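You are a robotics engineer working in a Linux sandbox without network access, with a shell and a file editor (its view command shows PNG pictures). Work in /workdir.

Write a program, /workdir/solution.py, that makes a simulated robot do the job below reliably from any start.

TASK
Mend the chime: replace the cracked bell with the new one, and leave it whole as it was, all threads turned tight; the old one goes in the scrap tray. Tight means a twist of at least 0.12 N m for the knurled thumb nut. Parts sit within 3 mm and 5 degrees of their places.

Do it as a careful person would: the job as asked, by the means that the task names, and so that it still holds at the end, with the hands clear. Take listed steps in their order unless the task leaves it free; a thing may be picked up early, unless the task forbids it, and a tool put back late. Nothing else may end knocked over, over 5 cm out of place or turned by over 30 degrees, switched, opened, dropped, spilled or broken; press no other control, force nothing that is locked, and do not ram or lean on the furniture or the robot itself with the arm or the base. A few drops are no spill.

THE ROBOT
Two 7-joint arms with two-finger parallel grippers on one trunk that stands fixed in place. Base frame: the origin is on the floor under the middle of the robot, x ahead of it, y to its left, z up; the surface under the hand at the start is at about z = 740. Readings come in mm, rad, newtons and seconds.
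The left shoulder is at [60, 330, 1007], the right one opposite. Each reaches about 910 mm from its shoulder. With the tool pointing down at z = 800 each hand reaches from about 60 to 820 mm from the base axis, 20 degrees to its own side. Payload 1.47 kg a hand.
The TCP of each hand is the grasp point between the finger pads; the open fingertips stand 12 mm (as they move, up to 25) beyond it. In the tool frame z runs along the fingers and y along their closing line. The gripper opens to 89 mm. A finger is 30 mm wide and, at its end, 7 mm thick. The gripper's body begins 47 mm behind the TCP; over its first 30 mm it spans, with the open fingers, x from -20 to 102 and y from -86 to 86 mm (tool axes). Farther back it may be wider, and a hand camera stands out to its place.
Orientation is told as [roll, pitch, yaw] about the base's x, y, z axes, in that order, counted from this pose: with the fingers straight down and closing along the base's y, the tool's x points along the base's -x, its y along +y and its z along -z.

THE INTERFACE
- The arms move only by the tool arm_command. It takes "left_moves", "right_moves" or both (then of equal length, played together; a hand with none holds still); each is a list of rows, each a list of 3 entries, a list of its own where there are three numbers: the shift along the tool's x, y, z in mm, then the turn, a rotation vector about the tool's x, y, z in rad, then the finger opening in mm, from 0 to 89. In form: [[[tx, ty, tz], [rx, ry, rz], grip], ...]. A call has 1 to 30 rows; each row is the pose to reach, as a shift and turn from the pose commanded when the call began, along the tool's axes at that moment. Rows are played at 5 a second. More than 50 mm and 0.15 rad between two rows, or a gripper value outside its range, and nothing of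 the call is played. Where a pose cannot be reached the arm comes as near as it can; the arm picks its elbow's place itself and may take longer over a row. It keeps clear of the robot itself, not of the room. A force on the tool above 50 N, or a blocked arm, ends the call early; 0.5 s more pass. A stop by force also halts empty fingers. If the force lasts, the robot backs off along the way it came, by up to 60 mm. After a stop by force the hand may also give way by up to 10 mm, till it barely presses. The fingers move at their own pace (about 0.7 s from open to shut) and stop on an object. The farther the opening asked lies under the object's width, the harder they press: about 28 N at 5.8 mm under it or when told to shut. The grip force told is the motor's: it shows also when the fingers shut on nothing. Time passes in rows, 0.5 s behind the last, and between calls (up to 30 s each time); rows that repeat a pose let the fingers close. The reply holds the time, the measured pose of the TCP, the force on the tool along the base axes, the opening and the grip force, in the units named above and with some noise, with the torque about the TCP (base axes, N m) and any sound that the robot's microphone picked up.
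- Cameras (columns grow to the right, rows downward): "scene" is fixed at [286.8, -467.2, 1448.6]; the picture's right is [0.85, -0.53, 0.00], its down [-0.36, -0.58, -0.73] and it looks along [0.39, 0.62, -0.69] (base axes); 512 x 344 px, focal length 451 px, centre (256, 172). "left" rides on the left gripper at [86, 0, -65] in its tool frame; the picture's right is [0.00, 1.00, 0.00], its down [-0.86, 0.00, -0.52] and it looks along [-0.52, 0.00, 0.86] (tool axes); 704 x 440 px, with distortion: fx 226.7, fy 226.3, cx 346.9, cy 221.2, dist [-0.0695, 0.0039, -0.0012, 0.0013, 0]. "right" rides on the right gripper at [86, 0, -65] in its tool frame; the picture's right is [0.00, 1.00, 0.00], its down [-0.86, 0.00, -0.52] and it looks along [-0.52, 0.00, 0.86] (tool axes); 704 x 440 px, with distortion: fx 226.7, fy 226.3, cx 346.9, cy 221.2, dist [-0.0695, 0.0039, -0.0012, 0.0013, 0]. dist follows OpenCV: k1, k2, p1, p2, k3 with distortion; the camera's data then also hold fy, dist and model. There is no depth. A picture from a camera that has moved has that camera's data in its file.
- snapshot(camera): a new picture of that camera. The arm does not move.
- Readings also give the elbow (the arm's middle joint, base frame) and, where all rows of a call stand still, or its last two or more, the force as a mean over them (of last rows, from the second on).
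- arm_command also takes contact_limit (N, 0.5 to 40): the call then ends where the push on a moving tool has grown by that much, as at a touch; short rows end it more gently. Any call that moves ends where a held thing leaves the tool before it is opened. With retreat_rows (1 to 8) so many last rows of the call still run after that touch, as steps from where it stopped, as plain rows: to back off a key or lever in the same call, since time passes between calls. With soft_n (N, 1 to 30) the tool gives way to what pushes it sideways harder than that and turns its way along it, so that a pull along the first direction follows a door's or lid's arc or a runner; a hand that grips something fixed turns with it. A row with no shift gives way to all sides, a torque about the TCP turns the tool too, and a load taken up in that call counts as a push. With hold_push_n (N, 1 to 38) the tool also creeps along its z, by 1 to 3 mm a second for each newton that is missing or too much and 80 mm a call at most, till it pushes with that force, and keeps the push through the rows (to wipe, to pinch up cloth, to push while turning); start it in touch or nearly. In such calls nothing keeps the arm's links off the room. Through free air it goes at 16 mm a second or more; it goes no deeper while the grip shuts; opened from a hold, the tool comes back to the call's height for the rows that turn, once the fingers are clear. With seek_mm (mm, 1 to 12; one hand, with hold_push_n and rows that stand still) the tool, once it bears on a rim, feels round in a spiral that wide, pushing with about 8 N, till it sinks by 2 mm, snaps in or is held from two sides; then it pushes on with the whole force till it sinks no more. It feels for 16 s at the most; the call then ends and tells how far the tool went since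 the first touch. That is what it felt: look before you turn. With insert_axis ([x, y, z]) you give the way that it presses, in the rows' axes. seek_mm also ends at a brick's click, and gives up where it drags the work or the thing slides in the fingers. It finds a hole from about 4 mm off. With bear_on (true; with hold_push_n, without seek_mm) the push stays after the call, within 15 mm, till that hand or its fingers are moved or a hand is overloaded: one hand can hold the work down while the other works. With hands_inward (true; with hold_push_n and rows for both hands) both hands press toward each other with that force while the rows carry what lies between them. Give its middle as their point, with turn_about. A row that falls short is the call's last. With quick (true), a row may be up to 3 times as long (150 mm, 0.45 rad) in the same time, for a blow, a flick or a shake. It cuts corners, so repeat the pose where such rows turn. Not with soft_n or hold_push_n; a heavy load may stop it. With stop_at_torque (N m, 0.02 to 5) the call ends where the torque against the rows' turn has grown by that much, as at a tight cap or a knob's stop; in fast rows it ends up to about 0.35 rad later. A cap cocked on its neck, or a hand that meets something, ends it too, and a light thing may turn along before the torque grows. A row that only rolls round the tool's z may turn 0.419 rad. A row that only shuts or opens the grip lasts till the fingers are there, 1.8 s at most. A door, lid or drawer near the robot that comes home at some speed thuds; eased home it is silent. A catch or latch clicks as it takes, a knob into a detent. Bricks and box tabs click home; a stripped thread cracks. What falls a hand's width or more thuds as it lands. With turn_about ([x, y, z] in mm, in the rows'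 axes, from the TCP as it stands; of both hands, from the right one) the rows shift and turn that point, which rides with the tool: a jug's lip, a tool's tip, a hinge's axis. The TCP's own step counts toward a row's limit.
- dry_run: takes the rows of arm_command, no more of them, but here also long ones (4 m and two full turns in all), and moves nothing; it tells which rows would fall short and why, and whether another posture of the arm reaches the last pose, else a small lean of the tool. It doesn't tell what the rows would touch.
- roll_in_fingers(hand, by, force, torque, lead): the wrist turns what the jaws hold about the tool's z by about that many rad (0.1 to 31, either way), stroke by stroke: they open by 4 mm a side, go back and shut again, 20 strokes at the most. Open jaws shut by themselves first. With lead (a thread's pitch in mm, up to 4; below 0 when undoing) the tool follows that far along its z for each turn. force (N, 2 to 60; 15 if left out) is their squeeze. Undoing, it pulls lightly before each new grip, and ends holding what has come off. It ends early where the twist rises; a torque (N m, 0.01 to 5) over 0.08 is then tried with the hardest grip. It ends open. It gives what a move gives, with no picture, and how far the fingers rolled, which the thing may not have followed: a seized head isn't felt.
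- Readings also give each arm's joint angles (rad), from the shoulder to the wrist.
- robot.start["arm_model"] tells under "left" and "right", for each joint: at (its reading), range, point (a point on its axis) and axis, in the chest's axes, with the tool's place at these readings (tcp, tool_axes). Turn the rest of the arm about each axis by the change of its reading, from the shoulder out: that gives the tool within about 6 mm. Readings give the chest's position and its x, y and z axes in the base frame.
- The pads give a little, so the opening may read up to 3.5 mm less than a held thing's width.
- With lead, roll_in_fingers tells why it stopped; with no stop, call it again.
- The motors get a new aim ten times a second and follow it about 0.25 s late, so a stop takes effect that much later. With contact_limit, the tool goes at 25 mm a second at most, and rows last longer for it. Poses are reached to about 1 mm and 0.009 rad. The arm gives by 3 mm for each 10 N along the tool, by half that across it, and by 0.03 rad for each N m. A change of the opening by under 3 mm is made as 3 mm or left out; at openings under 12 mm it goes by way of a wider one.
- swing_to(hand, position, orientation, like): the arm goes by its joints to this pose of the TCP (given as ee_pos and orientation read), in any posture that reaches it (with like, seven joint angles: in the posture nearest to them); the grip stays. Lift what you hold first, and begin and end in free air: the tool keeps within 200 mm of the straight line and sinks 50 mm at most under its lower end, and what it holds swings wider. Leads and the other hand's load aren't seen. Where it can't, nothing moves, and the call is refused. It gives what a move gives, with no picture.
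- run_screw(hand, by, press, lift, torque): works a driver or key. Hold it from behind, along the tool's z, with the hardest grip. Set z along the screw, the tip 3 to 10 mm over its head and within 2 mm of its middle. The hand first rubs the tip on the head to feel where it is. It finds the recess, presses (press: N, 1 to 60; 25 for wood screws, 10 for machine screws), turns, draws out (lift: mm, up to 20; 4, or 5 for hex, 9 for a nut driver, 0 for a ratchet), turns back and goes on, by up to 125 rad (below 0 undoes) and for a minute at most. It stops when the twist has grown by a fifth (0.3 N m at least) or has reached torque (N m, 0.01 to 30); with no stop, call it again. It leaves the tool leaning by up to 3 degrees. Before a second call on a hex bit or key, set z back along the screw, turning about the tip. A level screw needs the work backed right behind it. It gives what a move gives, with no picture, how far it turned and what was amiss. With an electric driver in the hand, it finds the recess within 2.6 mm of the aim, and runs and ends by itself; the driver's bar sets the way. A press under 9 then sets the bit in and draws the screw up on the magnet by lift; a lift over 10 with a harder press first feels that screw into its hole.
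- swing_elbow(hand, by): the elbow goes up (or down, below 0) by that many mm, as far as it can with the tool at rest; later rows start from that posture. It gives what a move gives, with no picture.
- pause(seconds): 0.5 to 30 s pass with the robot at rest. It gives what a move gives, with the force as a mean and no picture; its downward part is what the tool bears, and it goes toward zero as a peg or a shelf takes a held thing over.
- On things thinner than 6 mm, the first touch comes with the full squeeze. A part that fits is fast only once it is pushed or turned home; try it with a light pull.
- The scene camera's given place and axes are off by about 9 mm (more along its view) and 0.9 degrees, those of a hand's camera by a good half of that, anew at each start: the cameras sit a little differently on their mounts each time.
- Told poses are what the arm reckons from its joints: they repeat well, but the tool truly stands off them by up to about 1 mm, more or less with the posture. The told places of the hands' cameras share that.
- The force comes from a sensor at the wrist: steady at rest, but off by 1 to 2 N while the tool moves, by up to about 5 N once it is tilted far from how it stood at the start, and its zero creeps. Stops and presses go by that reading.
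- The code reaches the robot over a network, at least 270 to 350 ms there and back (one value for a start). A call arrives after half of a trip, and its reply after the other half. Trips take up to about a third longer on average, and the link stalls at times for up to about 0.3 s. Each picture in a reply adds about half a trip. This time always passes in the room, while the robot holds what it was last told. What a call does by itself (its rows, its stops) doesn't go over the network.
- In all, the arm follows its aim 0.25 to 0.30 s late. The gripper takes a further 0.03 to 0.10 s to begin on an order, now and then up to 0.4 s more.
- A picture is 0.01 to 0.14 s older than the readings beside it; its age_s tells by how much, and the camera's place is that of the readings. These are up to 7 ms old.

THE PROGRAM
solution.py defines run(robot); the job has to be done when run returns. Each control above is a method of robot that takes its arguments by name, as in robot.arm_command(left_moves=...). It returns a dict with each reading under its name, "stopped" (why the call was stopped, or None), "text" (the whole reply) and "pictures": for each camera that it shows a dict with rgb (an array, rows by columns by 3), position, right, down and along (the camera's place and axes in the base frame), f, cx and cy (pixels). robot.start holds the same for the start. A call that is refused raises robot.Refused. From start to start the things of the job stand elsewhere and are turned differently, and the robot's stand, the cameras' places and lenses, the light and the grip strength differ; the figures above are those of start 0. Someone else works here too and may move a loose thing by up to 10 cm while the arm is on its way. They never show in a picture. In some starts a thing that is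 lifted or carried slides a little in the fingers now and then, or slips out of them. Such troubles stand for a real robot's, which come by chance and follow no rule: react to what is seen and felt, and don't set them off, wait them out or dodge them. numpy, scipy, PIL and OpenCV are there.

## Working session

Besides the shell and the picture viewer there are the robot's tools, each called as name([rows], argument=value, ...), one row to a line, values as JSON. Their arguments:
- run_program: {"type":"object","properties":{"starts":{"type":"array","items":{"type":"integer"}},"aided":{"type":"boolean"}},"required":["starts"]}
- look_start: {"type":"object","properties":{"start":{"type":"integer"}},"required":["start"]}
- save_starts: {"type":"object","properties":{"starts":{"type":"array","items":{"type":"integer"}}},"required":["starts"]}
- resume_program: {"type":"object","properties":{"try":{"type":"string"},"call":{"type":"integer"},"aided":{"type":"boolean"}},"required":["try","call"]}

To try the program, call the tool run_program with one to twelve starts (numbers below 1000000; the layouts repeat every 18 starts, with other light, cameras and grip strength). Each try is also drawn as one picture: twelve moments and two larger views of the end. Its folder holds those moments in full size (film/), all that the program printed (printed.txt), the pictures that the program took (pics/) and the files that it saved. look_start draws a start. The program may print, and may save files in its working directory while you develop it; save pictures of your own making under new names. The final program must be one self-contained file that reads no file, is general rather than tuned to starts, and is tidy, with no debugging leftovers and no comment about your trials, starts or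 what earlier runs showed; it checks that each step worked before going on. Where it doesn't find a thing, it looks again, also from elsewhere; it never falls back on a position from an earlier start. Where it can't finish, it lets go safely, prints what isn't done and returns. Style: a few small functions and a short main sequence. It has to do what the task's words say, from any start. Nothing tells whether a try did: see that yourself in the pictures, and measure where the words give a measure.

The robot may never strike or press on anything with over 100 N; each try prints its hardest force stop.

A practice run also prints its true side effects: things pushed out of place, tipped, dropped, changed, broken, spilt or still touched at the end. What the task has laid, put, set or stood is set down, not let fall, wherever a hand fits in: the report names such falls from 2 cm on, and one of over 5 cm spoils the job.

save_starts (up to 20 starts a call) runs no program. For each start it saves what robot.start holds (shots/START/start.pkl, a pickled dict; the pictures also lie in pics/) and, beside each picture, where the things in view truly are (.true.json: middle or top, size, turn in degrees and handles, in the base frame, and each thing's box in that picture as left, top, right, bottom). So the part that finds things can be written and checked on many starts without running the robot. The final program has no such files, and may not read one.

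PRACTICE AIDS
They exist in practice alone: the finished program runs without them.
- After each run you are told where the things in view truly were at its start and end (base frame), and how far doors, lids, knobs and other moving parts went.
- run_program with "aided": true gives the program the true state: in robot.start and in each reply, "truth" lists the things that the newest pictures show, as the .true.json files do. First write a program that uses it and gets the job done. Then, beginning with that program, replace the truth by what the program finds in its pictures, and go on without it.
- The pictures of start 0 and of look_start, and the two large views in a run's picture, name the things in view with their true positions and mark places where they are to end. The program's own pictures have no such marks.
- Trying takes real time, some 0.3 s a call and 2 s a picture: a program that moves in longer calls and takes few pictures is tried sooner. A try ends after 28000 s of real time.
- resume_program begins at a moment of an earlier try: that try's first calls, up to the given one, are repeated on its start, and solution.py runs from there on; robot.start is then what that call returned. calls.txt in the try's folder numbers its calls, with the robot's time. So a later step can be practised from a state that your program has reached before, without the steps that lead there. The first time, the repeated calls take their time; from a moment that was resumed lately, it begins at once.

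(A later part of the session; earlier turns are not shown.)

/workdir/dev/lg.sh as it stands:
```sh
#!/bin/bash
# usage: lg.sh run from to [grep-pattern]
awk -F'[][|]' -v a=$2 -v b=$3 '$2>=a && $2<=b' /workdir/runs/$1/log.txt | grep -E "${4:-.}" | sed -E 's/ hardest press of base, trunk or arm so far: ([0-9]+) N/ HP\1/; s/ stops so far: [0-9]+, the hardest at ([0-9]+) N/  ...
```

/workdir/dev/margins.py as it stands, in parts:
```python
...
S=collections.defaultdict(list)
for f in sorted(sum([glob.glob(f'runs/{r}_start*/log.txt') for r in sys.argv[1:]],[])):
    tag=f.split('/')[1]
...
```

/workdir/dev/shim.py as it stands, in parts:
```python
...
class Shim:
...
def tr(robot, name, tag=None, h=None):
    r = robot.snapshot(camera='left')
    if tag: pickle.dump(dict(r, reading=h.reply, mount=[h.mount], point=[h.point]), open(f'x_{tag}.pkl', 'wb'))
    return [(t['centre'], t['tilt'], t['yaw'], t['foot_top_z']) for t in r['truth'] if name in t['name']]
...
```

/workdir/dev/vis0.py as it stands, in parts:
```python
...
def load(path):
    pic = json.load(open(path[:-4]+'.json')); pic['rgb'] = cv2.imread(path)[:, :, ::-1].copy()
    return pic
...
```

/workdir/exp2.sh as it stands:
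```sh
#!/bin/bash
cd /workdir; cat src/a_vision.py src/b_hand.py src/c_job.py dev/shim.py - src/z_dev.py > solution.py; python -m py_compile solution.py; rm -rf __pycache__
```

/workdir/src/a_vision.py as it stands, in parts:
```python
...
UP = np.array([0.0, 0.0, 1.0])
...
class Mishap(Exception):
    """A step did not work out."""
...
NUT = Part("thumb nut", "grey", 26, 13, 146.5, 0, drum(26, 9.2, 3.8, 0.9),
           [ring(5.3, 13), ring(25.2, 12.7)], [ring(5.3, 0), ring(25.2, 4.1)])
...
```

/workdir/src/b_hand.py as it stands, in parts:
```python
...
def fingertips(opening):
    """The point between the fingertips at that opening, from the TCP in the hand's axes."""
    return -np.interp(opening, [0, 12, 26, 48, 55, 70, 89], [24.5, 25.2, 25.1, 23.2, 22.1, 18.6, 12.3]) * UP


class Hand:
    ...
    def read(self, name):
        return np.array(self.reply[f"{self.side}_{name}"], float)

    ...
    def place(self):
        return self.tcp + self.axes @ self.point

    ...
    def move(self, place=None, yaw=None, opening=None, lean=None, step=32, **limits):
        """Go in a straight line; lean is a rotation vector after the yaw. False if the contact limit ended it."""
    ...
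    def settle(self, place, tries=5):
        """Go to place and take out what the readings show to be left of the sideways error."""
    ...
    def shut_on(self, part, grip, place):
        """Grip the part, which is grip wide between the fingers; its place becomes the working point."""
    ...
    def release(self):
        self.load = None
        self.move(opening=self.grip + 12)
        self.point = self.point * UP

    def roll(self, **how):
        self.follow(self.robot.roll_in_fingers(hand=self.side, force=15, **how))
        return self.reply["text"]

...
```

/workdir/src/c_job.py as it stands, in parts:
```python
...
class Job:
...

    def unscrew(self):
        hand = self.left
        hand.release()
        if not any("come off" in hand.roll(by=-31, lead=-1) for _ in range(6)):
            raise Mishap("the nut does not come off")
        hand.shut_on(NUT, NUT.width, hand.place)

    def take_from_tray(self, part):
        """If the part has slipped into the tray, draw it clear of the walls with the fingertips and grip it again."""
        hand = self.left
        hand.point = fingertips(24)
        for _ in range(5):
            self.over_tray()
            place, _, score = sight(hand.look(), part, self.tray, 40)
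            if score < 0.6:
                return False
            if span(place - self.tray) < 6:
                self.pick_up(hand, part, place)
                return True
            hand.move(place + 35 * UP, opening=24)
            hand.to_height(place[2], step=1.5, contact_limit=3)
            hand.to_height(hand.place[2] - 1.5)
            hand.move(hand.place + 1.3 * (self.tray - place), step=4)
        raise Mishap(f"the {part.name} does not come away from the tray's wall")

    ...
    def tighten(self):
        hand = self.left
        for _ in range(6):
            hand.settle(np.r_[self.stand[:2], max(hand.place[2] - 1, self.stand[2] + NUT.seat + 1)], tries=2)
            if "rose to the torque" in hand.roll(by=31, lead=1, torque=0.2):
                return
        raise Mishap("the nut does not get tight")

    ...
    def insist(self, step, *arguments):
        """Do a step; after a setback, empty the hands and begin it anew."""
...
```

View /workdir/dev/sheet_1003.png

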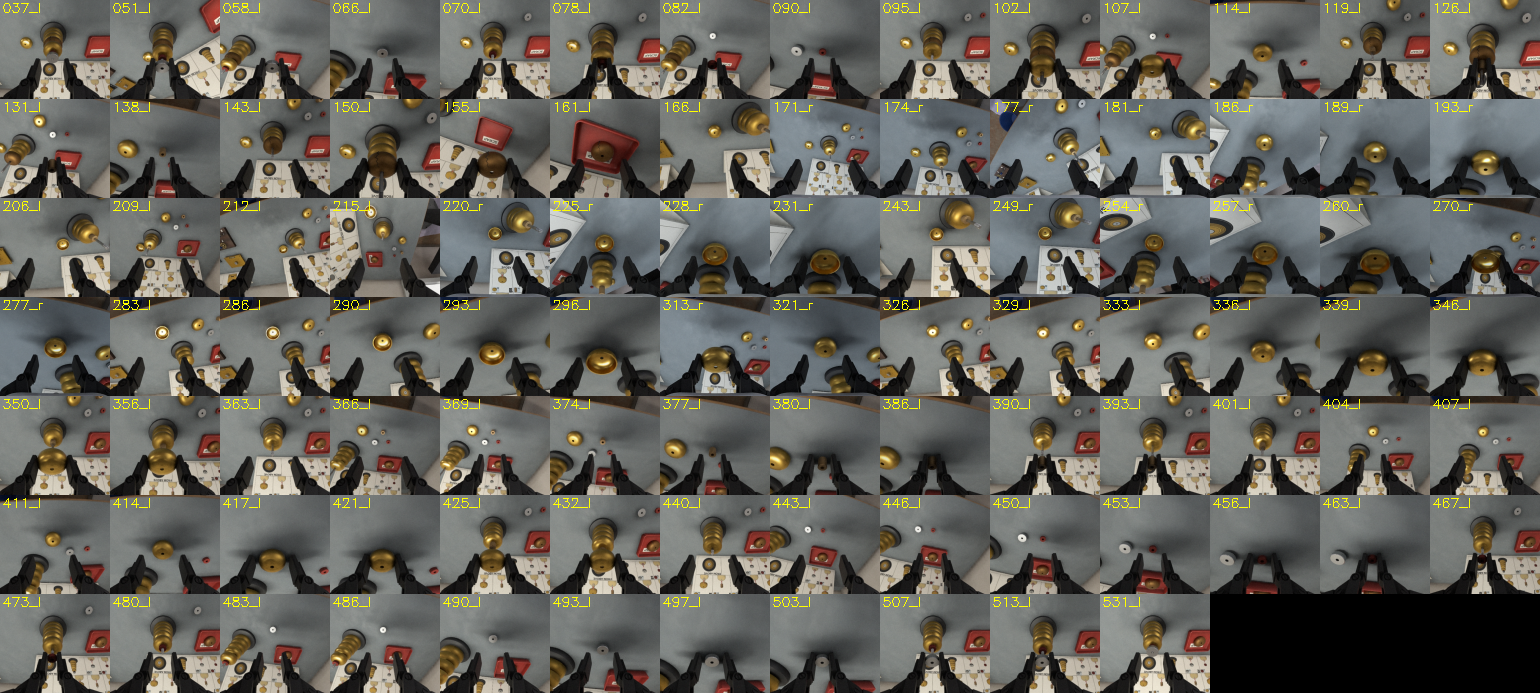

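View /workdir/dev/sheet_1007.png

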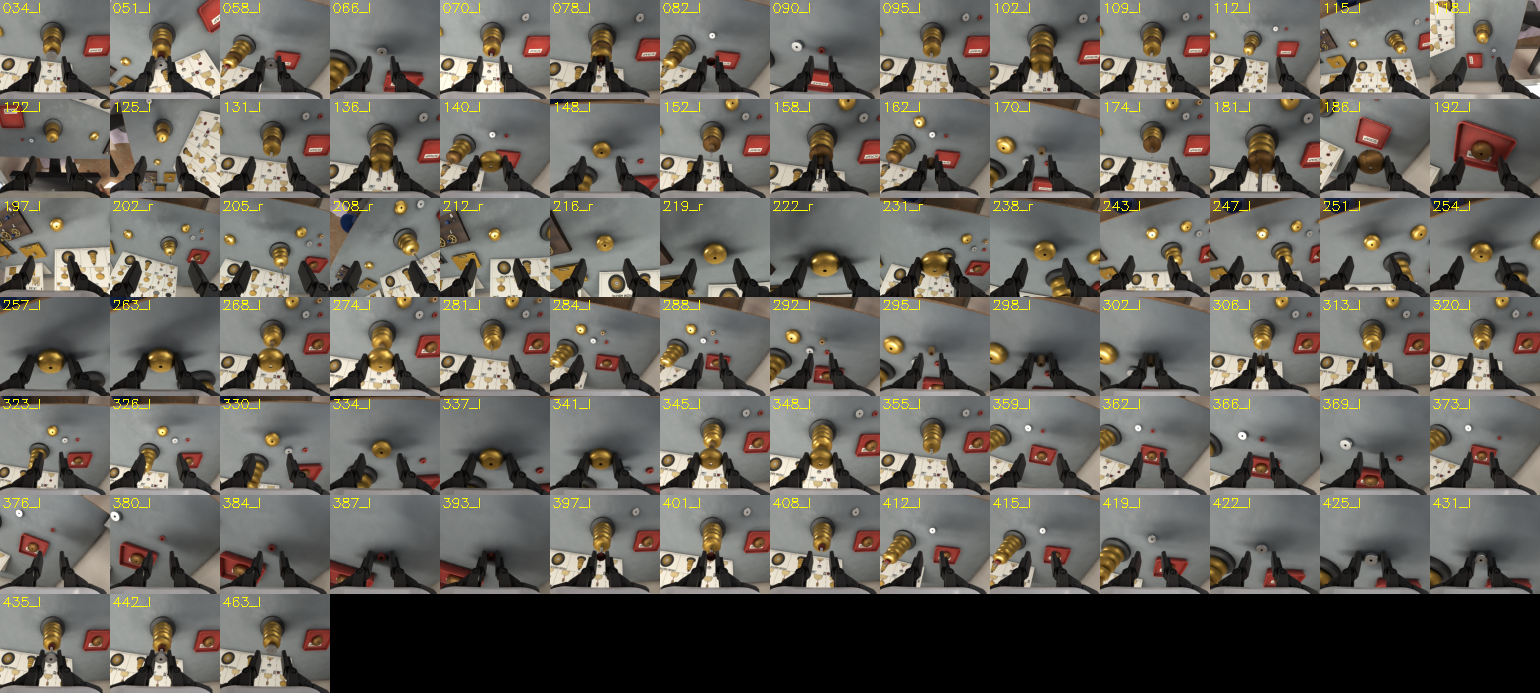

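View /workdir/dev/sheet_1004.png

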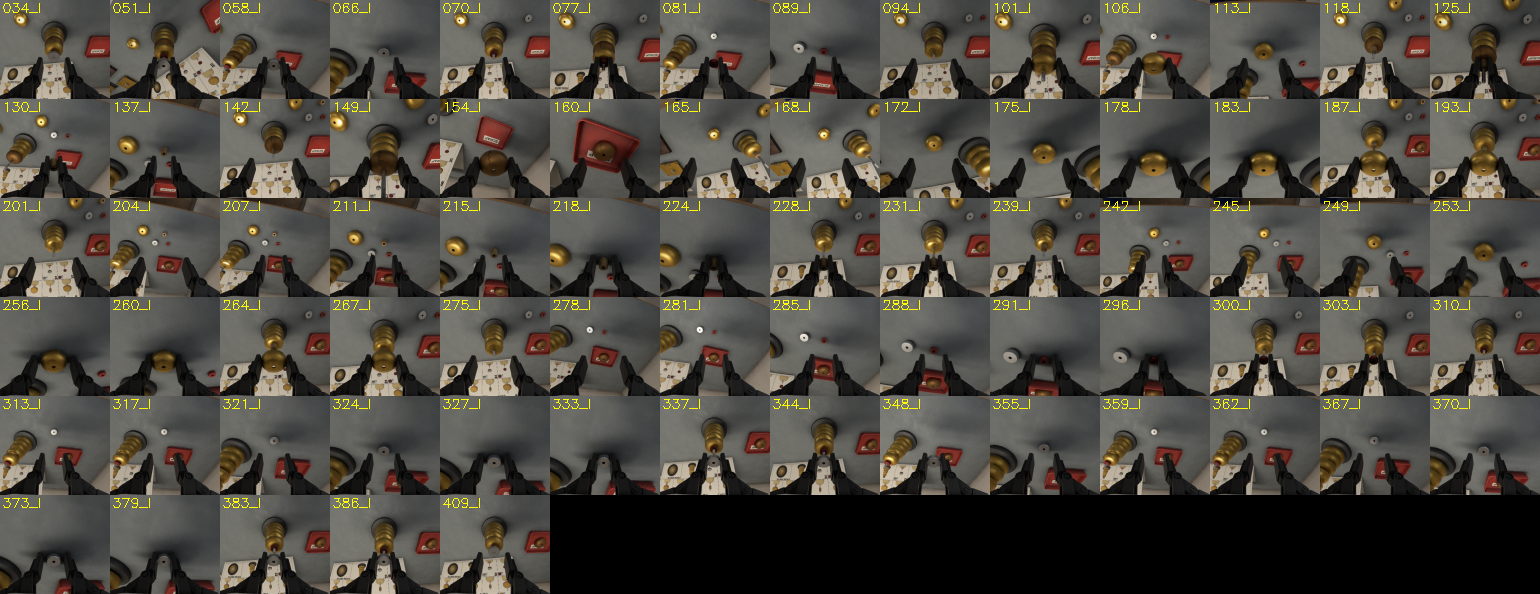

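View /workdir/dev/sheet_1005.png

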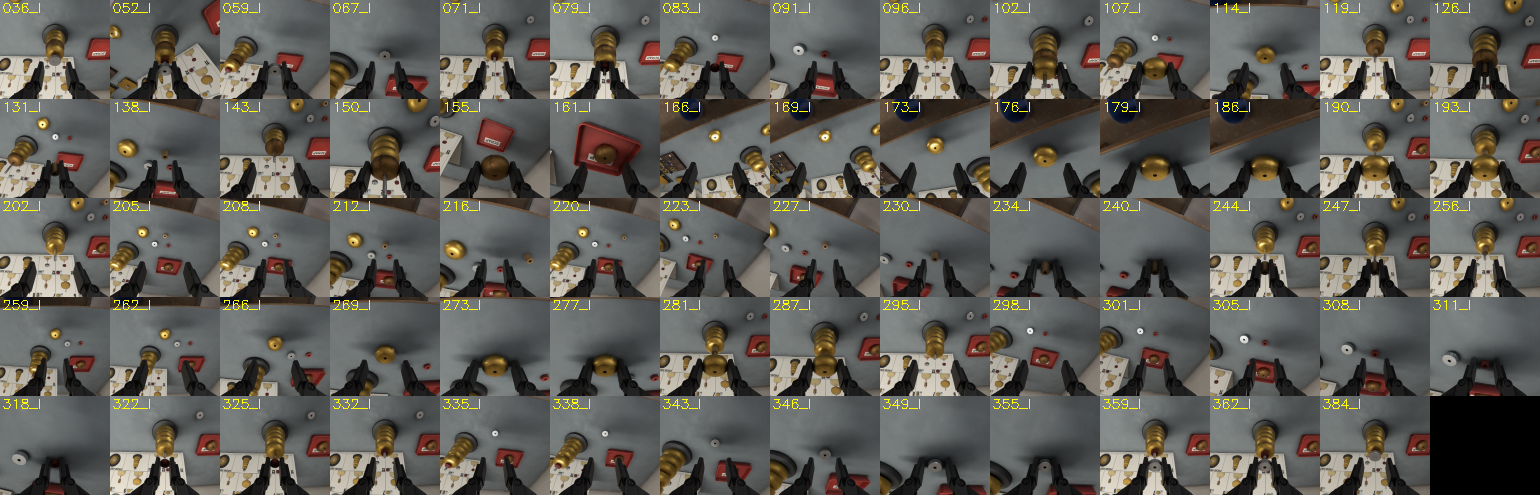

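```bash
cd /workdir && for r in 038_start70 039_start88 039_start81 039_start83; do echo $r; grep -E ">roll" runs/$r/log.txt | sed -E 's/mv l [a-z_>]*>(unscrew|tighten)>roll/\1/; s/ F .* el -?[0-9]+//; s/ +/ /g' | cut -c1-200; done; grep -c "unscrew>roll" runs/03[12]*/log.txt runs/03[89]*/log.txt | awk -F: '$2!=3{print}' | sed 's#runs/##; s#/log.txt##' | tr '\n' ' '
```

```text
038_start70
[32|130] unscrew [720.3 90.4 914.5] [ 0.01 -0. -0.78] fingers rolled: -17.977 strokes: 6
[33|204] unscrew [720.7 90.2 917. ] [ 0.01 0.01 -0.59] fingers rolled: -15.882 strokes: 6
[34|271] unscrew [719.8 90.1 919. ] [ 0.01 -0.01 1.35] fingers rolled: -5.358 strokes: 6
[35|344] unscrew [719.5 91. 920.7] [ 0.01 0.01 -0.5 ] fingers rolled: -11.065 strokes: 8
[36|413] unscrew [718.5 91.7 921.4] [-0.01 -0.02 2.64] fingers rolled: -3.84 strokes: 7
[37|477] unscrew [717.8 90.9 927. ] [ 0.02 -0. -0.2 ] fingers rolled: -6.144 strokes: 8 stopped: it has come off its thread and is still held
[379|1114] tighten [719.5 91.4 916. ] [-0. 0.01 -0.07] fingers rolled: 15.882 strokes: 6
[382|1177] tighten [719.6 91.2 913.2] [ 0. 0.01 -0.07] fingers rolled: 15.708 strokes: 6
[385|1224] tighten [719.7 91.6 912.1] [-0.01 -0. 2.33] fingers rolled: 6.336 strokes: 5 stopped: the twist at the wrist rose to the torque asked for
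039_start88
[35|134] unscrew [720.3 90.2 915.5] [-0.01 -0. -0.77] fingers rolled: -17.977 strokes: 6
[36|208] unscrew [720. 90.4 917.9] [ 0. -0.01 -0.76] fingers rolled: -15.708 strokes: 6
[37|239] unscrew [720.4 90.1 924. ] [ 0.01 -0.01 -0.76] fingers rolled: -6.283 strokes: 3 stopped: it has come off its thread and is still held
[376|875] tighten [719.7 90.6 914.8] [-0.01 0.01 -0.09] fingers rolled: 19.024 strokes: 7
[380|949] tighten [720.1 90.8 911.8] [-0.01 -0. -0.1 ] fingers rolled: 18.85 strokes: 7
[382|973] tighten [719.9 90.2 913.9] [ 0. 0.01 -2.98] fingers rolled: 0.646 strokes: 2 stopped: the twist at the wrist rose to the torque asked for
039_start81
[35|137] unscrew [720.3 88.9 915.1] [ 0.01 0. -0.78] fingers rolled: -17.977 strokes: 6
[36|211] unscrew [720.4 89.4 918.2] [ 0. 0. -0.59] fingers rolled: -15.882 strokes: 6
[37|242] unscrew [720.6 88.5 923.6] [-0. 0. -0.77] fingers rolled: -6.109 strokes: 3 stopped: it has come off its thread and is still held
[317|796] tighten [719.7 90.1 917.8] [-0.01 -0.01 -0.08] fingers rolled: 15.882 strokes: 6
[321|860] tighten [720.6 89.7 913.9] [-0.01 -0.02 -0.09] fingers rolled: 15.708 strokes: 6
[325|909] tighten [720.1 89.7 913.6] [0. 0.01 3.12] fingers rolled: 6.737 strokes: 5 stopped: the twist at the wrist rose to the torque asked for
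039_start83
[33|126] unscrew [670.3 90.7 915.7] [-0.01 -0. -0.79] fingers rolled: -17.977 strokes: 6
[34|199] unscrew [670.3 90.1 917.9] [-0. -0.01 -0.62] fingers rolled: -15.882 strokes: 6
[35|230] unscrew [670.1 90.6 923.8] [-0. -0.01 -0.62] fingers rolled: -6.283 strokes: 3 stopped: it has come off its thread and is still held
[322|743] tighten [670.1 90.3 915.1] [ 0.01 -0. -0.28] fingers rolled: 16.057 strokes: 6
[326|806] tighten [669.7 90.5 911.7] [ 0.01 0. -0.28] fingers rolled: 15.708 strokes: 6
[330|854] tighten [670.1 90.2 914.1] [0.01 0.01 3.04] fingers rolled: 6.754 strokes: 5 stopped: the twist at the wrist rose to the torque asked for
031_start59:4 032_start63:4 038_start70:6 
```

```bash
cd /workdir && W=230 dev/lg.sh 038_start70 24 42 | grep -v "pic" | sed -E 's/fingers rolled/fr/' | cut -c1-200; cat > dev/t30.py <<'E'
import pickle,glob,numpy as np
for r in ('038_start70','039_start88','039_start81'):
    f=sorted(glob.glob(f'runs/{r}/s*note_hold*.pkl'))[0]; d=pickle.load(open(f,'rb'))['reading']
    print(r,d['chest position'],d['left_joint angles'],d['left_ee_pos'],d['left_orientation'],d['left_elbow'])
E
python dev/t30.py; grep -h "unscrew>roll" runs/031_start59/log.txt runs/032_start63/log.txt | sed -E 's/mv l [a-z_>]*>(unscrew|tighten)>roll/\1/; s/ +/ /g' | cut -c1-170
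```

```text
[24|52] mv l lift_off>over_stand>hover [720.2 90.1 938.6] [-0.01 -0.02 0.11] F [-0.1 -0.1 0. ] w 14.5 gf 0.1 el 238
[25|53] mv l lift_off>over_stand>hover [720.7 91.2 937.6] [-0.01 -0.02 0.1 ] F [0.1 0.2 0.2] w 41.6 gf 0.0 el 239
[27|55] fit lift_off>over_stand [720.66 91.09 739.36] d [0.17 0.13 0. ] tilt 0.0 m 0.86 c 0.71
[28|58] mv l lift_off>lower_to [720.6 91. 912.2] [0. -0.01 0.1 ] F [-0.2 -0.1 0.1] w 41.6 gf 0.0 el 238
[29|59] mv l lift_off>settle [720.6 91. 912.2] [0. -0.01 0.1 ] F [-0.1 0. -0.1] w 41.6 gf 0.1 el 238
[30|61] mv l lift_off>shut_on [720.6 90.9 912.2] [0. -0.01 0.1 ] F [0. -0.1 0. ] w 25.6 gf 27.4 el 238
[31|62] mv l lift_off>unscrew>release [720.6 90.9 912.3] [0. -0.01 0.1 ] F [-0.2 0.1 0.1] w 37.6 gf 0.1 el 238
[32|130] mv l lift_off>unscrew>roll [720.3 90.4 914.5] [0.01 -0. -0.78] F [0.2 0.1 -0.2] w 38.4 gf 0.1 el 220 fr: -17.977 strokes: 6
[33|204] mv l lift_off>unscrew>roll [720.7 90.2 917. ] [0.01 0.01 -0.59] F [0.2 0.3 -0.3] w 38.0 gf 0.0 el 227 fr: -15.882 strokes: 6
[34|271] mv l lift_off>unscrew>roll [719.8 90.1 919. ] [0.01 -0.01 1.35] F [0. 0.1 0. ] w 38.4 gf 0.1 el 229 fr: -5.358 strokes: 6
[35|344] mv l lift_off>unscrew>roll [719.5 91. 920.7] [0.01 0.01 -0.5 ] F [-0.1 0.2 0.3] w 37.6 gf 0.0 el 227 fr: -11.065 strokes: 8
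[36|413] mv l lift_off>unscrew>roll [718.5 91.7 921.4] [-0.01 -0.02 2.64] F [0.3 0.6 0. ] w 38.9 gf 0.1 el 232 fr: -3.84 strokes: 7
[37|477] mv l lift_off>unscrew>roll [717.8 90.9 927. ] [0.02 -0. -0.2 ] F [0.4 0.4 -0.6] w 26.0 gf 28.0 el 208 fr: -6.144 strokes: 8 stopped: it has come off its thread and is still held
[38|478] mv l lift_off>unscrew>shut_on [717.8 91. 926.9] [-0. -0. -0.2] F [0.4 0.3 -0.6] w 26.0 gf 27.7 el 206
[40|480] fit lift_off>note_hold>_load_pose>load_pose [718.55 91.11 899.14] d [0.56 -0.07 -1.43] tilt 0.6 m 0.98 c 0.94
[40|480] fit lift_off>note_hold>_load_pose>load_pose [716.98 91.36 900.57] d [-1.01 0.18 0. ] tilt 0.0 m 0.92 c 0.88
[40|480] HOLD thumb nut point [0.02 0. -26.23] [0.58 0.04 -27.66] t0.6 m0.98 [-1.01 -0.02 -26.23] t0.0 m0.92
[41|482] mv l lift_off [717.6 91.1 939.2] [-0. -0.02 -0.2 ] F [0.7 0.4 -0.5] w 26.0 gf 27.6 el 198
[42|487] mv l take_off>park>hover [690.3 142.4 938.3] [0. 0. -2.52] F [0.5 0.2 -0.5] w 26.0 gf 28.4 el 163
038_start70 [-0.0, 0.2, 1007.0] [0.625, 1.218, -1.236, 0.541, 1.108, 1.705, 3.054] [717.9, 91.2, 926.8] [0.0, -0.003, -0.199] [317.0, 205.9, 1092.1]
039_start88 [0.2, -0.1, 1006.9] [0.452, 1.004, -0.29, 0.672, 0.244, 1.471, 2.656] [720.0, 90.4, 924.0] [0.008, -0.016, -0.759] [312.8, 224.0, 1122.1]
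039_start81 [-0.0, -0.0, 1007.2] [0.447, 1.004, -0.267, 0.667, 0.225, 1.47, 2.653] [720.3, 88.7, 923.8] [0.009, -0.018, -0.77] [313.9, 223.9, 1122.1]
[35|133] unscrew [619.8 40.2 915.5] [ 0. -0.01 -0.9 ] F [ 0.4 -0.4 0. ] w 38.7 gf 0.0 el 200 fingers rolled: -17.977 strokes: 6
[36|209] unscrew [619.9 39.5 917.7] [ 0.01 -0. -0.72] F [ 0.4 -0.1 -0.2] w 38.7 gf 0.1 el 204 fingers rolled: -15.882 strokes: 6
[37|240] unscrew [619.8 39.5 924. ] [ 0.01 0. -0.72] F [ 0.1 0.1 -0.4] w 25.9 gf 27.6 el 205 fingers rolled: -6.283 strokes: 3 stopped: it has come off its thread and is 
[71|355] unscrew [619.2 39.7 918.3] [-0. 0. -0.91] F [ 0.8 -0.2 -1. ] w 25.6 gf 28.3 el 208 fingers rolled: -9.617 strokes: 8 stopped: it has come off its thread and is s
[33|130] unscrew [720.2 89.8 915.8] [ 0.01 0. -0.76] F [ 0.2 -0.1 -0.3] w 38.4 gf 0.0 el 222 fingers rolled: -17.977 strokes: 6
[34|206] unscrew [720.4 90.1 918.2] [-0.01 0.02 -1.89] F [ 0.1 -0.4 -0.2] w 38.4 gf 0.0 el 228 fingers rolled: -14.835 strokes: 6
[35|252] unscrew [719.7 90.1 918.9] [ 0. 0. -0.23] F [ 1.2 -0.1 0. ] w 26.0 gf 28.1 el 211 fingers rolled: -2.339 strokes: 6 stopped: the arm has no room for the strokes
[36|281] unscrew [720.2 90.1 923.8] [ 0. -0. -0.57] F [ 0.1 -0.3 -0.4] w 26.0 gf 27.7 el 219 fingers rolled: -5.934 strokes: 3 stopped: it has come off its thread and is 
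```

```bash
cd /workdir && python - <<'E'
p='src/c_job.py'; s=open(p).read()
old=s[s.index("    def unscrew(self):"):s.index("    def take_from_tray(self, part):")]
new='''    def unscrew(self):
        hand = self.left
        hand.release()
        for _ in range(10):
            if "come off" in hand.roll(by=-31, lead=-1):
                return hand.shut_on(NUT, NUT.width, hand.place)
            hand.settle(np.r_[self.stand[:2], hand.place[2]], tries=2)
        raise Mishap("the nut does not come off")

'''
s=s.replace(old,new)
s=s.replace('''        for _ in range(6):
            hand.settle(np.r_[self.stand[:2], max(''','''        for _ in range(10):
            hand.settle(np.r_[self.stand[:2], max(''')
open(p,'w').write(s)
E
cat > dev/e_far.py <<'E'
def run(robot):
    job = Job(robot)
    job.insist(job.survey); job.insist(job.take_off, NUT)
E
./exp2.sh < dev/e_far.py
```

```text
(no output)
```

run_program(starts=[70,63,1006,99,106,117,124], aided=true)

```text
start 70: the program ran to its end; ended at 278 s after 58 calls; force stops 0; side effects: none; picture: runs/041_start70/film.png
truly, at the start (base frame, mm): largest bell middle [720.0, 90.0, 773.0], turned -90.0 degrees; second largest bell middle [720.0, 90.0, 797.0], turned -90.0 degrees; middle bell middle [720.0, 90.0, 821.0], turned -90.0 degrees; new bell middle [621.0, -126.0, 751.0], turned 3.0 degrees; smallest bell middle [720.0, 90.0, 869.0], turned -90.0 degrees; knurled thumb nut middle [720.0, 90.0, 893.0], turned -90.0 degrees; cracked bell middle [720.0, 90.0, 845.0], turned -90.0 degrees; scrap top [780.0, 310.0, 744.0], turned -90.0 degrees
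truly, at the end (base frame, mm): largest bell middle [720.0, 90.0, 773.0], turned -90.0 degrees; second largest bell middle [720.0, 90.0, 797.0], turned -90.0 degrees; middle bell middle [720.0, 90.0, 821.0], turned -90.0 degrees; new bell middle [621.0, -126.0, 751.0], turned 3.0 degrees; boxwood spacer middle [720.0, 90.0, 866.0], turned -89.0 degrees; smallest bell middle [720.0, 90.0, 869.0], turned -89.0 degrees; red fibre collet middle [720.0, 90.0, 883.0], turned -89.0 degrees; knurled thumb nut middle [650.0, 221.0, 746.0], turned 90.0 degrees; cracked bell middle [720.0, 90.0, 845.0], turned -90.0 degrees; scrap top [780.0, 310.0, 744.0], turned -90.0 degrees; bell stand middle [720.0, 90.0, 820.0], turned -90.0 degrees; scrap tray middle [780.0, 310.0, 752.0], turned -90.0 degrees; warning wheel middle [593.0, -368.0, 777.0], turned -90.0 degrees; great wheel middle [655.0, -403.0, 777.0], turned -90.0 degrees; front plate with pillars middle [720.0, -560.0, 782.0], turned -90.0 degrees; chime leaflet middle [990.0, 123.0, 873.0], turned -96.0 degrees

start 63: the program ran to its end; ended at 269 s after 54 calls; force stops 0; side effects: none; picture: runs/041_start63/film.png
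truly, at the start (base frame, mm): largest bell middle [720.0, 90.0, 773.0], turned -90.0 degrees; second largest bell middle [720.0, 90.0, 797.0], turned -90.0 degrees; middle bell middle [720.0, 90.0, 821.0], turned -90.0 degrees; new bell middle [571.0, -147.0, 751.0], turned 105.0 degrees; smallest bell middle [720.0, 90.0, 869.0], turned -90.0 degrees; knurled thumb nut middle [720.0, 90.0, 893.0], turned -90.0 degrees; cracked bell middle [720.0, 90.0, 845.0], turned -90.0 degrees; scrap top [780.0, 310.0, 744.0], turned -90.0 degrees; fly arbor middle [593.0, -298.0, 777.0], turned -90.0 degrees; warning wheel middle [593.0, -368.0, 777.0], turned -90.0 degrees
truly, at the end (base frame, mm): largest bell middle [720.0, 90.0, 773.0], turned -90.0 degrees; second largest bell middle [720.0, 90.0, 797.0], turned -90.0 degrees; middle bell middle [720.0, 90.0, 821.0], turned -90.0 degrees; new bell middle [571.0, -147.0, 751.0], turned 105.0 degrees; boxwood spacer middle [720.0, 90.0, 866.0], turned -90.0 degrees; smallest bell middle [720.0, 90.0, 869.0], turned -89.0 degrees; knurled thumb nut middle [649.0, 220.0, 746.0], turned 91.0 degrees; cracked bell middle [720.0, 90.0, 845.0], turned -90.0 degrees; bell stand middle [720.0, 90.0, 820.0], turned -90.0 degrees; scrap tray middle [780.0, 310.0, 752.0], turned -90.0 degrees; warning wheel middle [593.0, -368.0, 777.0], turned -90.0 degrees; chime leaflet middle [979.0, 182.0, 873.0], turned -91.0 degrees; great wheel middle [655.0, -403.0, 777.0], turned -90.0 degrees; front plate with pillars middle [720.0, -560.0, 782.0], turned -90.0 degrees; pin wheel middle [655.0, -333.0, 777.0], turned -90.0 degrees; fly arbor middle [593.0, -298.0, 777.0], turned -90.0 degrees

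start 1006: the program ran to its end; ended at 277 s after 57 calls; force stops 0; side effects: none; picture: runs/041_start1006/film.png
truly, at the start (base frame, mm): largest bell middle [720.0, 90.0, 773.0], turned -90.0 degrees; second largest bell middle [720.0, 90.0, 797.0], turned -90.0 degrees; middle bell middle [720.0, 90.0, 821.0], turned -90.0 degrees; new bell middle [621.0, -126.0, 751.0], turned 3.0 degrees; smallest bell middle [720.0, 90.0, 869.0], turned -90.0 degrees; knurled thumb nut middle [720.0, 90.0, 893.0], turned -90.0 degrees; cracked bell middle [720.0, 90.0, 845.0], turned -90.0 degrees; scrap top [780.0, 310.0, 744.0], turned -90.0 degrees
truly, at the end (base frame, mm): largest bell middle [720.0, 90.0, 773.0], turned -90.0 degrees; second largest bell middle [720.0, 90.0, 797.0], turned -90.0 degrees; middle bell middle [720.0, 90.0, 821.0], turned -90.0 degrees; new bell middle [621.0, -126.0, 751.0], turned 3.0 degrees; boxwood spacer middle [720.0, 90.0, 866.0], turned -90.0 degrees; smallest bell middle [720.0, 90.0, 869.0], turned -89.0 degrees; red fibre collet middle [720.0, 90.0, 883.0], turned -90.0 degrees; knurled thumb nut middle [649.0, 220.0, 746.0], turned 92.0 degrees; cracked bell middle [720.0, 90.0, 845.0], turned -90.0 degrees; scrap top [780.0, 310.0, 744.0], turned -90.0 degrees; bell stand middle [720.0, 90.0, 820.0], turned -90.0 degrees; scrap tray middle [780.0, 310.0, 752.0], turned -90.0 degrees; warning wheel middle [593.0, -368.0, 777.0], turned -90.0 degrees; great wheel middle [655.0, -403.0, 777.0], turned -90.0 degrees; front plate with pillars middle [720.0, -560.0, 782.0], turned -90.0 degrees; chime leaflet middle [990.0, 123.0, 873.0], turned -96.0 degrees

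start 99: the program ran to its end; ended at 275 s after 57 calls; force stops 0; side effects: none; picture: runs/041_start99/film.png
truly, at the start (base frame, mm): largest bell middle [720.0, 90.0, 773.0], turned -90.0 degrees; second largest bell middle [720.0, 90.0, 797.0], turned -90.0 degrees; middle bell middle [720.0, 90.0, 821.0], turned -90.0 degrees; new bell middle [571.0, -147.0, 751.0], turned 105.0 degrees; smallest bell middle [720.0, 90.0, 869.0], turned -90.0 degrees; red fibre collet middle [720.0, 90.0, 883.0], turned -90.0 degrees; knurled thumb nut middle [720.0, 90.0, 893.0], turned -90.0 degrees; cracked bell middle [720.0, 90.0, 845.0], turned -90.0 degrees; scrap top [780.0, 310.0, 744.0], turned -90.0 degrees
truly, at the end (base frame, mm): largest bell middle [720.0, 90.0, 773.0], turned -90.0 degrees; second largest bell middle [720.0, 90.0, 797.0], turned -90.0 degrees; middle bell middle [720.0, 90.0, 821.0], turned -90.0 degrees; new bell middle [571.0, -147.0, 751.0], turned 105.0 degrees; boxwood spacer middle [720.0, 90.0, 866.0], turned -90.0 degrees; smallest bell middle [720.0, 90.0, 869.0], turned -89.0 degrees; knurled thumb nut middle [650.0, 219.0, 746.0], turned 91.0 degrees; cracked bell middle [720.0, 90.0, 845.0], turned -90.0 degrees; bell stand middle [720.0, 90.0, 820.0], turned -90.0 degrees; scrap tray middle [780.0, 310.0, 752.0], turned -90.0 degrees; warning wheel middle [593.0, -368.0, 777.0], turned -90.0 degrees; chime leaflet middle [979.0, 182.0, 873.0], turned -91.0 degrees; great wheel middle [655.0, -403.0, 777.0], turned -90.0 degrees; front plate with pillars middle [720.0, -560.0, 782.0], turned -90.0 degrees; pin wheel middle [655.0, -333.0, 777.0], turned -90.0 degrees; fly arbor middle [593.0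, -298.0, 777.0], turned -90.0 degrees

start 106: the program ran to its end; ended at 314 s after 80 calls; force stops 0; side effects: none; picture: runs/041_start106/film.png
truly, at the start (base frame, mm): largest bell middle [720.0, 90.0, 773.0], turned -90.0 degrees; second largest bell middle [720.0, 90.0, 797.0], turned -90.0 degrees; middle bell middle [720.0, 90.0, 821.0], turned -90.0 degrees; new bell middle [621.0, -126.0, 751.0], turned 3.0 degrees; smallest bell middle [720.0, 90.0, 869.0], turned -90.0 degrees; red fibre collet middle [720.0, 90.0, 883.0], turned -90.0 degrees; knurled thumb nut middle [720.0, 90.0, 893.0], turned -90.0 degrees; cracked bell middle [720.0, 90.0, 845.0], turned -90.0 degrees; scrap top [780.0, 310.0, 744.0], turned -90.0 degrees; fly arbor middle [593.0, -298.0, 777.0], turned -90.0 degrees
truly, at the end (base frame, mm): largest bell middle [720.0, 90.0, 773.0], turned -90.0 degrees; second largest bell middle [720.0, 90.0, 797.0], turned -90.0 degrees; middle bell middle [720.0, 90.0, 821.0], turned -90.0 degrees; new bell middle [621.0, -126.0, 751.0], turned 3.0 degrees; boxwood spacer middle [720.0, 90.0, 866.0], turned -90.0 degrees; smallest bell middle [720.0, 90.0, 869.0], turned -89.0 degrees; red fibre collet middle [720.0, 90.0, 883.0], turned -89.0 degrees; knurled thumb nut middle [650.0, 220.0, 746.0], turned -111.0 degrees; cracked bell middle [720.0, 90.0, 845.0], turned -90.0 degrees; scrap top [780.0, 310.0, 744.0], turned -90.0 degrees; bell stand middle [720.0, 90.0, 820.0], turned -90.0 degrees; scrap tray middle [780.0, 310.0, 752.0], turned -90.0 degrees; warning wheel middle [593.0, -368.0, 777.0], turned -90.0 degrees; great wheel middle [655.0, -403.0, 777.0], turned -90.0 degrees; front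 plate with pillars middle [720.0, -560.0, 782.0], turned -90.0 degrees; chime leaflet middle [990.0, 123.0, 873.0], turned -96.0 degrees
[46|250] mishap: stopped in row 17 (left hand): the held thing left the tool; the commanded pose is now the measured one

start 117: the program ran to its end; ended at 659 s after 257 calls; force stops 0; side effects: none; picture: runs/041_start117/film.png
truly, at the start (base frame, mm): largest bell middle [720.0, 90.0, 773.0], turned -90.0 degrees; second largest bell middle [720.0, 90.0, 797.0], turned -90.0 degrees; middle bell middle [720.0, 90.0, 821.0], turned -90.0 degrees; new bell middle [571.0, -147.0, 751.0], turned 105.0 degrees; smallest bell middle [720.0, 90.0, 869.0], turned -90.0 degrees; red fibre collet middle [720.0, 90.0, 883.0], turned -90.0 degrees; knurled thumb nut middle [720.0, 90.0, 893.0], turned -90.0 degrees; cracked bell middle [720.0, 90.0, 845.0], turned -90.0 degrees; scrap top [780.0, 310.0, 744.0], turned -90.0 degrees; fly arbor middle [593.0, -298.0, 777.0], turned -90.0 degrees
truly, at the end (base frame, mm): largest bell middle [720.0, 90.0, 773.0], turned -90.0 degrees; second largest bell middle [720.0, 90.0, 797.0], turned -90.0 degrees; middle bell middle [720.0, 90.0, 821.0], turned -90.0 degrees; new bell middle [571.0, -147.0, 751.0], turned 105.0 degrees; smallest bell middle [720.0, 90.0, 869.0], turned -89.0 degrees; red fibre collet middle [720.0, 90.0, 883.0], turned -89.0 degrees; knurled thumb nut middle [651.0, 219.0, 746.0], turned 64.0 degrees; cracked bell middle [720.0, 90.0, 845.0], turned -90.0 degrees; scrap top [780.0, 310.0, 744.0], turned -90.0 degrees; bell stand middle [720.0, 90.0, 820.0], turned -90.0 degrees; scrap tray middle [780.0, 310.0, 752.0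], turned -90.0 degrees; chime leaflet middle [979.0, 182.0, 873.0], turned -91.0 degrees; warning wheel middle [593.0, -368.0, 777.0], turned -90.0 degrees; great wheel middle [655.0, -403.0, 777.0], turned -90.0 degrees; front plate with pillars middle [720.0, -560.0, 782.0], turned -90.0 degrees; pin wheel middle [655.0, -333.0, 777.0], turned -90.0 degrees
[46|263] mishap: stopped in row 7 (left hand): the held thing left the tool; the commanded pose is now the measured one
[113|404] mishap: stopped in row 5 (left hand): the held thing left the tool; the commanded pose is now the measured one
[136|439] mishap: stopped in row 4 (left hand): the held thing left the tool; the commanded pose is now the measured one
[157|472] mishap: stopped in row 4 (left hand): the held thing left the tool; the commanded pose is now the measured one
[181|512] mishap: stopped in row 10 (left hand): the held thing left the tool; the commanded pose is now the measured one

start 124: the program ran to its end; ended at 281 s after 59 calls; force stops 0; side effects: none; picture: runs/041_start124/film.png
truly, at the start (base frame, mm): largest bell middle [720.0, 90.0, 773.0], turned -90.0 degrees; second largest bell middle [720.0, 90.0, 797.0], turned -90.0 degrees; middle bell middle [720.0, 90.0, 821.0], turned -90.0 degrees; new bell middle [621.0, -126.0, 751.0], turned 3.0 degrees; smallest bell middle [720.0, 90.0, 869.0], turned -90.0 degrees; red fibre collet middle [720.0, 90.0, 883.0], turned -90.0 degrees; knurled thumb nut middle [720.0, 90.0, 893.0], turned -90.0 degrees; cracked bell middle [720.0, 90.0, 845.0], turned -90.0 degrees; scrap top [780.0, 310.0, 744.0], turned -90.0 degrees
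truly, at the end (base frame, mm): largest bell middle [720.0, 90.0, 773.0], turned -90.0 degrees; second largest bell middle [720.0, 90.0, 797.0], turned -90.0 degrees; middle bell middle [720.0, 90.0, 821.0], turned -90.0 degrees; new bell middle [621.0, -126.0, 751.0], turned 3.0 degrees; boxwood spacer middle [720.0, 90.0, 866.0], turned -90.0 degrees; smallest bell middle [720.0, 90.0, 869.0], turned -89.0 degrees; red fibre collet middle [720.0, 90.0, 883.0], turned -89.0 degrees; knurled thumb nut middle [650.0, 220.0, 746.0], turned 90.0 degrees; cracked bell middle [720.0, 90.0, 845.0], turned -90.0 degrees; scrap top [780.0, 310.0, 744.0], turned -90.0 degrees; bell stand middle [720.0, 90.0, 820.0], turned -90.0 degrees; scrap tray middle [780.0, 310.0, 752.0], turned -90.0 degrees; warning wheel middle [593.0, -368.0, 777.0], turned -90.0 degrees; great wheel middle [655.0, -403.0, 777.0], turned -90.0 degrees; front plate with pillars middle [720.0, -560.0, 782.0], turned -90.0 degrees; chime leaflet middle [990.0, 123.0, 873.0], turned -96.0 degrees
```

```bash
cd /workdir && for d in runs/041_start*; do echo $d; grep -E "unscrew>roll" $d/log.txt | sed -E 's/mv l [a-z_>]*>roll//; s/ F .* el (-?[0-9]+)/ el\1/; s/ +/ /g; s/fingers rolled://; s/ its thread and is still held//' | cut -c1-130; done
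```

```text
runs/041_start1006
[35|135] [719.7 90.7 915.4] [ 0. -0.01 -0.76] el221  -17.977 strokes: 6
[39|212] [720.2 90.1 917.8] [ 0. 0. -0.76] el226  -15.708 strokes: 6
[41|243] [720.2 90. 922.6] [ 0.01 0. -0.77] el226  -6.283 strokes: 3 stopped: it has come off
runs/041_start106
[35|129] [720.6 90.2 913.9] [-0.01 -0.01 -0.43] el221  -17.541 strokes: 6
[37|204] [719.3 90.7 917.6] [ 0.01 -0. -0.6 ] el223  -15.533 strokes: 6
[40|237] [720.1 90.1 922.8] [ 0.01 -0.01 -0.61] el224  -6.283 strokes: 3 stopped: it has come off
runs/041_start117
[35|138] [720.2 89.6 915.1] [ 0. -0.01 -0.77] el222  -17.977 strokes: 6
[37|213] [720.2 89.6 917.2] [ 0.01 -0. -0.77] el223  -15.708 strokes: 6
[39|246] [719.2 89.8 923.5] [ 0.01 -0. -0.76] el225  -6.283 strokes: 3 stopped: it has come off
runs/041_start124
[35|133] [720.2 89.7 915.3] [ 0. 0. -0.77] el224  -17.977 strokes: 6
[39|214] [720.2 89.3 917.4] [ 0.01 0.01 -0.77] el224  -15.708 strokes: 6
[43|249] [720.2 89.3 923.6] [ 0. -0. -0.77] el226  -6.283 strokes: 3 stopped: it has come off
runs/041_start63
[33|129] [720.6 89.3 915. ] [ 0.01 0. -0.76] el221  -17.977 strokes: 6
[36|205] [720. 89.9 917.3] [ 0.01 -0.01 -0.58] el222  -15.882 strokes: 6
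[38|237] [719.9 89.4 923. ] [ 0.01 -0. -0.76] el224  -6.109 strokes: 3 stopped: it has come off
runs/041_start70
[34|132] [720.5 90.5 914.6] [ 0. -0.01 -0.76] el222  -17.977 strokes: 6
[38|210] [720.1 90.6 918. ] [ 0.01 0. -0.76] el224  -15.708 strokes: 6
[42|245] [720.2 90.2 924.4] [ 0.01 -0.01 -0.76] el225  -6.283 strokes: 3 stopped: it has come off
runs/041_start99
[35|134] [720. 89.2 915.6] [ 0.01 0. -0.77] el223  -17.977 strokes: 6
[39|211] [719.5 89.9 918.1] [ 0.01 0.01 -0.58] el225  -15.882 strokes: 6
[41|243] [719.7 89.5 923.7] [ 0. -0.01 -0.75] el225  -6.109 strokes: 3 stopped: it has come off
```

```bash
cd /workdir && W=210 dev/lg.sh 041_start117 44 257 "pic .*(pick_up>look|set_down)|shut_on|MISHAP|sight .*descend|let_go>release|turn_over \[" | sed -E 's/new bell\[[^]]*\]t[0-9]+ //; s/ el [0-9-]+//; s/fetch>//; s/pick_up>//; s/take_off>//' | cut -c1-150
```

```text
[46|263] MISHAP park>hover>move row7: the held thing left the tool
[47|265] mv l let_go>release [650.6 220.1 938.2] [0. -0. 0.27] F [0. -0.2 0.2] w 38.0 gf 0.2
[59|289] sight descend thumb nut [679.11 148.24 739.66] [-0. -0. -1.] 1.08
[62|295] sight descend thumb nut [679.21 148.4 739.66] [-0. -0. -1.] 0.98
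[65|299] pic 13 look knurled t[680, 148, 746]t180
[69|305] mv l shut_on [672.8 156.1 775.1] [-0. -0. -0.92] F [-0.2 -0.3 0.3] w 13.9 gf 25.5
[76|336] mv r turn_over>shut_on [634.7 -158.2 979.1] [-0.27 1.57 -1.83] F [-1.1 -1.4 -0.6] w 25.5 gf 24.8
[89|362] pic 15 turn_over>let_go>park>set_down>look knurled t[605, 19, 746]t0
[101|385] sight descend thumb nut [604.5 19.14 739.66] [0. 0. 1.] 1.20
[104|391] sight descend thumb nut [604.23 19.11 739.66] [0. 0. 1.] 1.08
[107|395] pic 20 look knurled t[605, 19, 746]t0
[110|400] mv l shut_on [604.6 19.2 765.9] [-0. -0. -0.07] F [0. -0.2 0.3] w 25.2 gf 24.8
[113|404] MISHAP park>hover>to_height>move row5: the held thing left the tool
[114|406] mv l let_go>release [604.6 18.8 865.9] [-0. -0. -0.07] F [-0.1 -0.3 0.3] w 38.0 gf 0.2
[125|422] sight descend thumb nut [583.36 74.99 739.66] [-0. -0. -1.] 1.05
[128|427] sight descend thumb nut [582.85 74.95 739.66] [-0. -0. -1.] 0.75
[131|432] pic 26 look knurled t[584, 75, 746]t180
[135|438] mv l shut_on [582.5 75.2 774.9] [0. 0. -0.01] F [-0.1 -0.1 0.3] w 13.3 gf 24.8
[136|439] MISHAP turn_over>swing>to_height>move row4: the held thing left the tool
[137|441] mv l let_go>release [583.4 74.2 845.8] [0. 0. -0.01] F [0. -0.4 0.2] w 26.1 gf 0.2
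[148|457] sight descend thumb nut [583.48 75.56 739.66] [-0. -0. -1.] 1.05
[151|462] sight descend thumb nut [583.57 75.48 739.66] [-0. -0. -1.] 0.78
[154|467] pic 31 look knurled t[584, 75, 746]t180
[156|470] mv l shut_on [583.4 75.2 774.7] [0. 0. -0.01] F [-0.1 -0.2 0.9] w 12.8 gf 25.2
[157|472] MISHAP turn_over>swing>to_height>move row4: the held thing left the tool
[158|474] mv l let_go>release [583.1 75.5 856.2] [0. 0. -0.01] F [0. -0.4 0.3] w 26.1 gf 0.0
[169|490] sight descend thumb nut [583.46 75.17 739.66] [-0. -0. -1.] 1.08
[172|496] sight descend thumb nut [583.64 75.2 739.66] [-0. -0. -1.] 0.88
[175|500] pic 36 look knurled t[584, 75, 746]t180
[178|505] mv l shut_on [583.8 75.4 774.7] [0. 0. -0.01] F [0. -0.5 0.5] w 12.8 gf 24.8
[181|512] MISHAP turn_over>move row10: the held thing left the tool
[182|514] mv l let_go>release [620.3 27.3 1011.3] [-0.28 0.32 0.82] F [-0.2 -0.1 0.3] w 26.1 gf 0.0
[192|530] sight descend thumb nut [575.56 -54.83 739.66] [-0. -0. -1.] 1.08
[195|536] sight descend thumb nut [575.66 -54.99 739.66] [-0. -0. -1.] 0.98
[198|540] pic 41 look knurled t[576, -55, 746]t180
[202|546] mv l shut_on [574.9 -54.4 775.1] [0. 0. -0.19] F [0. -0.2 0.7] w 13.9 gf 25.1
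[209|571] mv r turn_over>shut_on [635.1 -158.8 979.2] [-1.06 1.56 -2.62] F [-2.7 -2.1 -0.6] w 25.5 gf 25.0
[222|598] pic 43 turn_over>let_go>park>set_down>look knurled t[606, 18, 746]t0
[234|620] sight descend thumb nut [605.44 18.66 739.66] [0. 0. 1.] 1.20
[237|625] sight descend thumb nut [604.96 18.64 739.66] [0. 0. 1.] 0.99
[240|630] pic 48 look knurled t[606, 18, 746]t0
[244|636] mv l shut_on [606.2 18.8 765.5] [-0. 0. -0.07] F [0. -0.2 0.3] w 25.5 gf 24.8
[257|658] pic 51 park>set_down>look knurled t[651, 219, 746]t0
```

```bash
cd /workdir && grep -E "fit survey" runs/041_start117/log.txt | tail -1 | cut -c1-200; grep -n "^15[45] \|^15[0-3] " runs/041_start117/calls.txt | head; cat > dev/e_hub.py <<'E'
def run(robot):
    robot = Shim(robot); job = Job(robot); h = job.left; T = 739.66; P = np.array([583.57, 75.48, T])
    h.point = fingertips(26); h.opening = 42
    for yaw, z in [(0, 11.5), (0, 10), (0, 9.3), (0, 8.6), (0.25, 10), (0.5, 10), (0.8, 10), (0.8, 9.3)]:
        h.move(P + 20 * UP, yaw, 22); h.move(P + z * UP, step=2, contact_limit=4); f = h.read('wrist_force')[2]
        h.move(opening=0); print(yaw, z, 'tcp', h.read('ee_pos'), 'f0', f, 'f', h.read('wrist_force'), 'w', h.read('width'), tr(robot, 'nut')); h.move(opening=24)
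E
./exp2.sh < dev/e_hub.py
```

```text
[24|53] fit survey [719.94  90.05 739.66] d [ 0.12 -0.06  0.  ] tilt 0.0 m 0.86 c 0.74 [-1.48  0.3  14.76  0.21  0.24  0.02]
150:150 462.5 s pause
151:151 462.9 s snapshot
152:152 465.5 s arm_command
153:153 466.9 s pause
154:154 467.3 s snapshot
155:155 468.8 s arm_command
```

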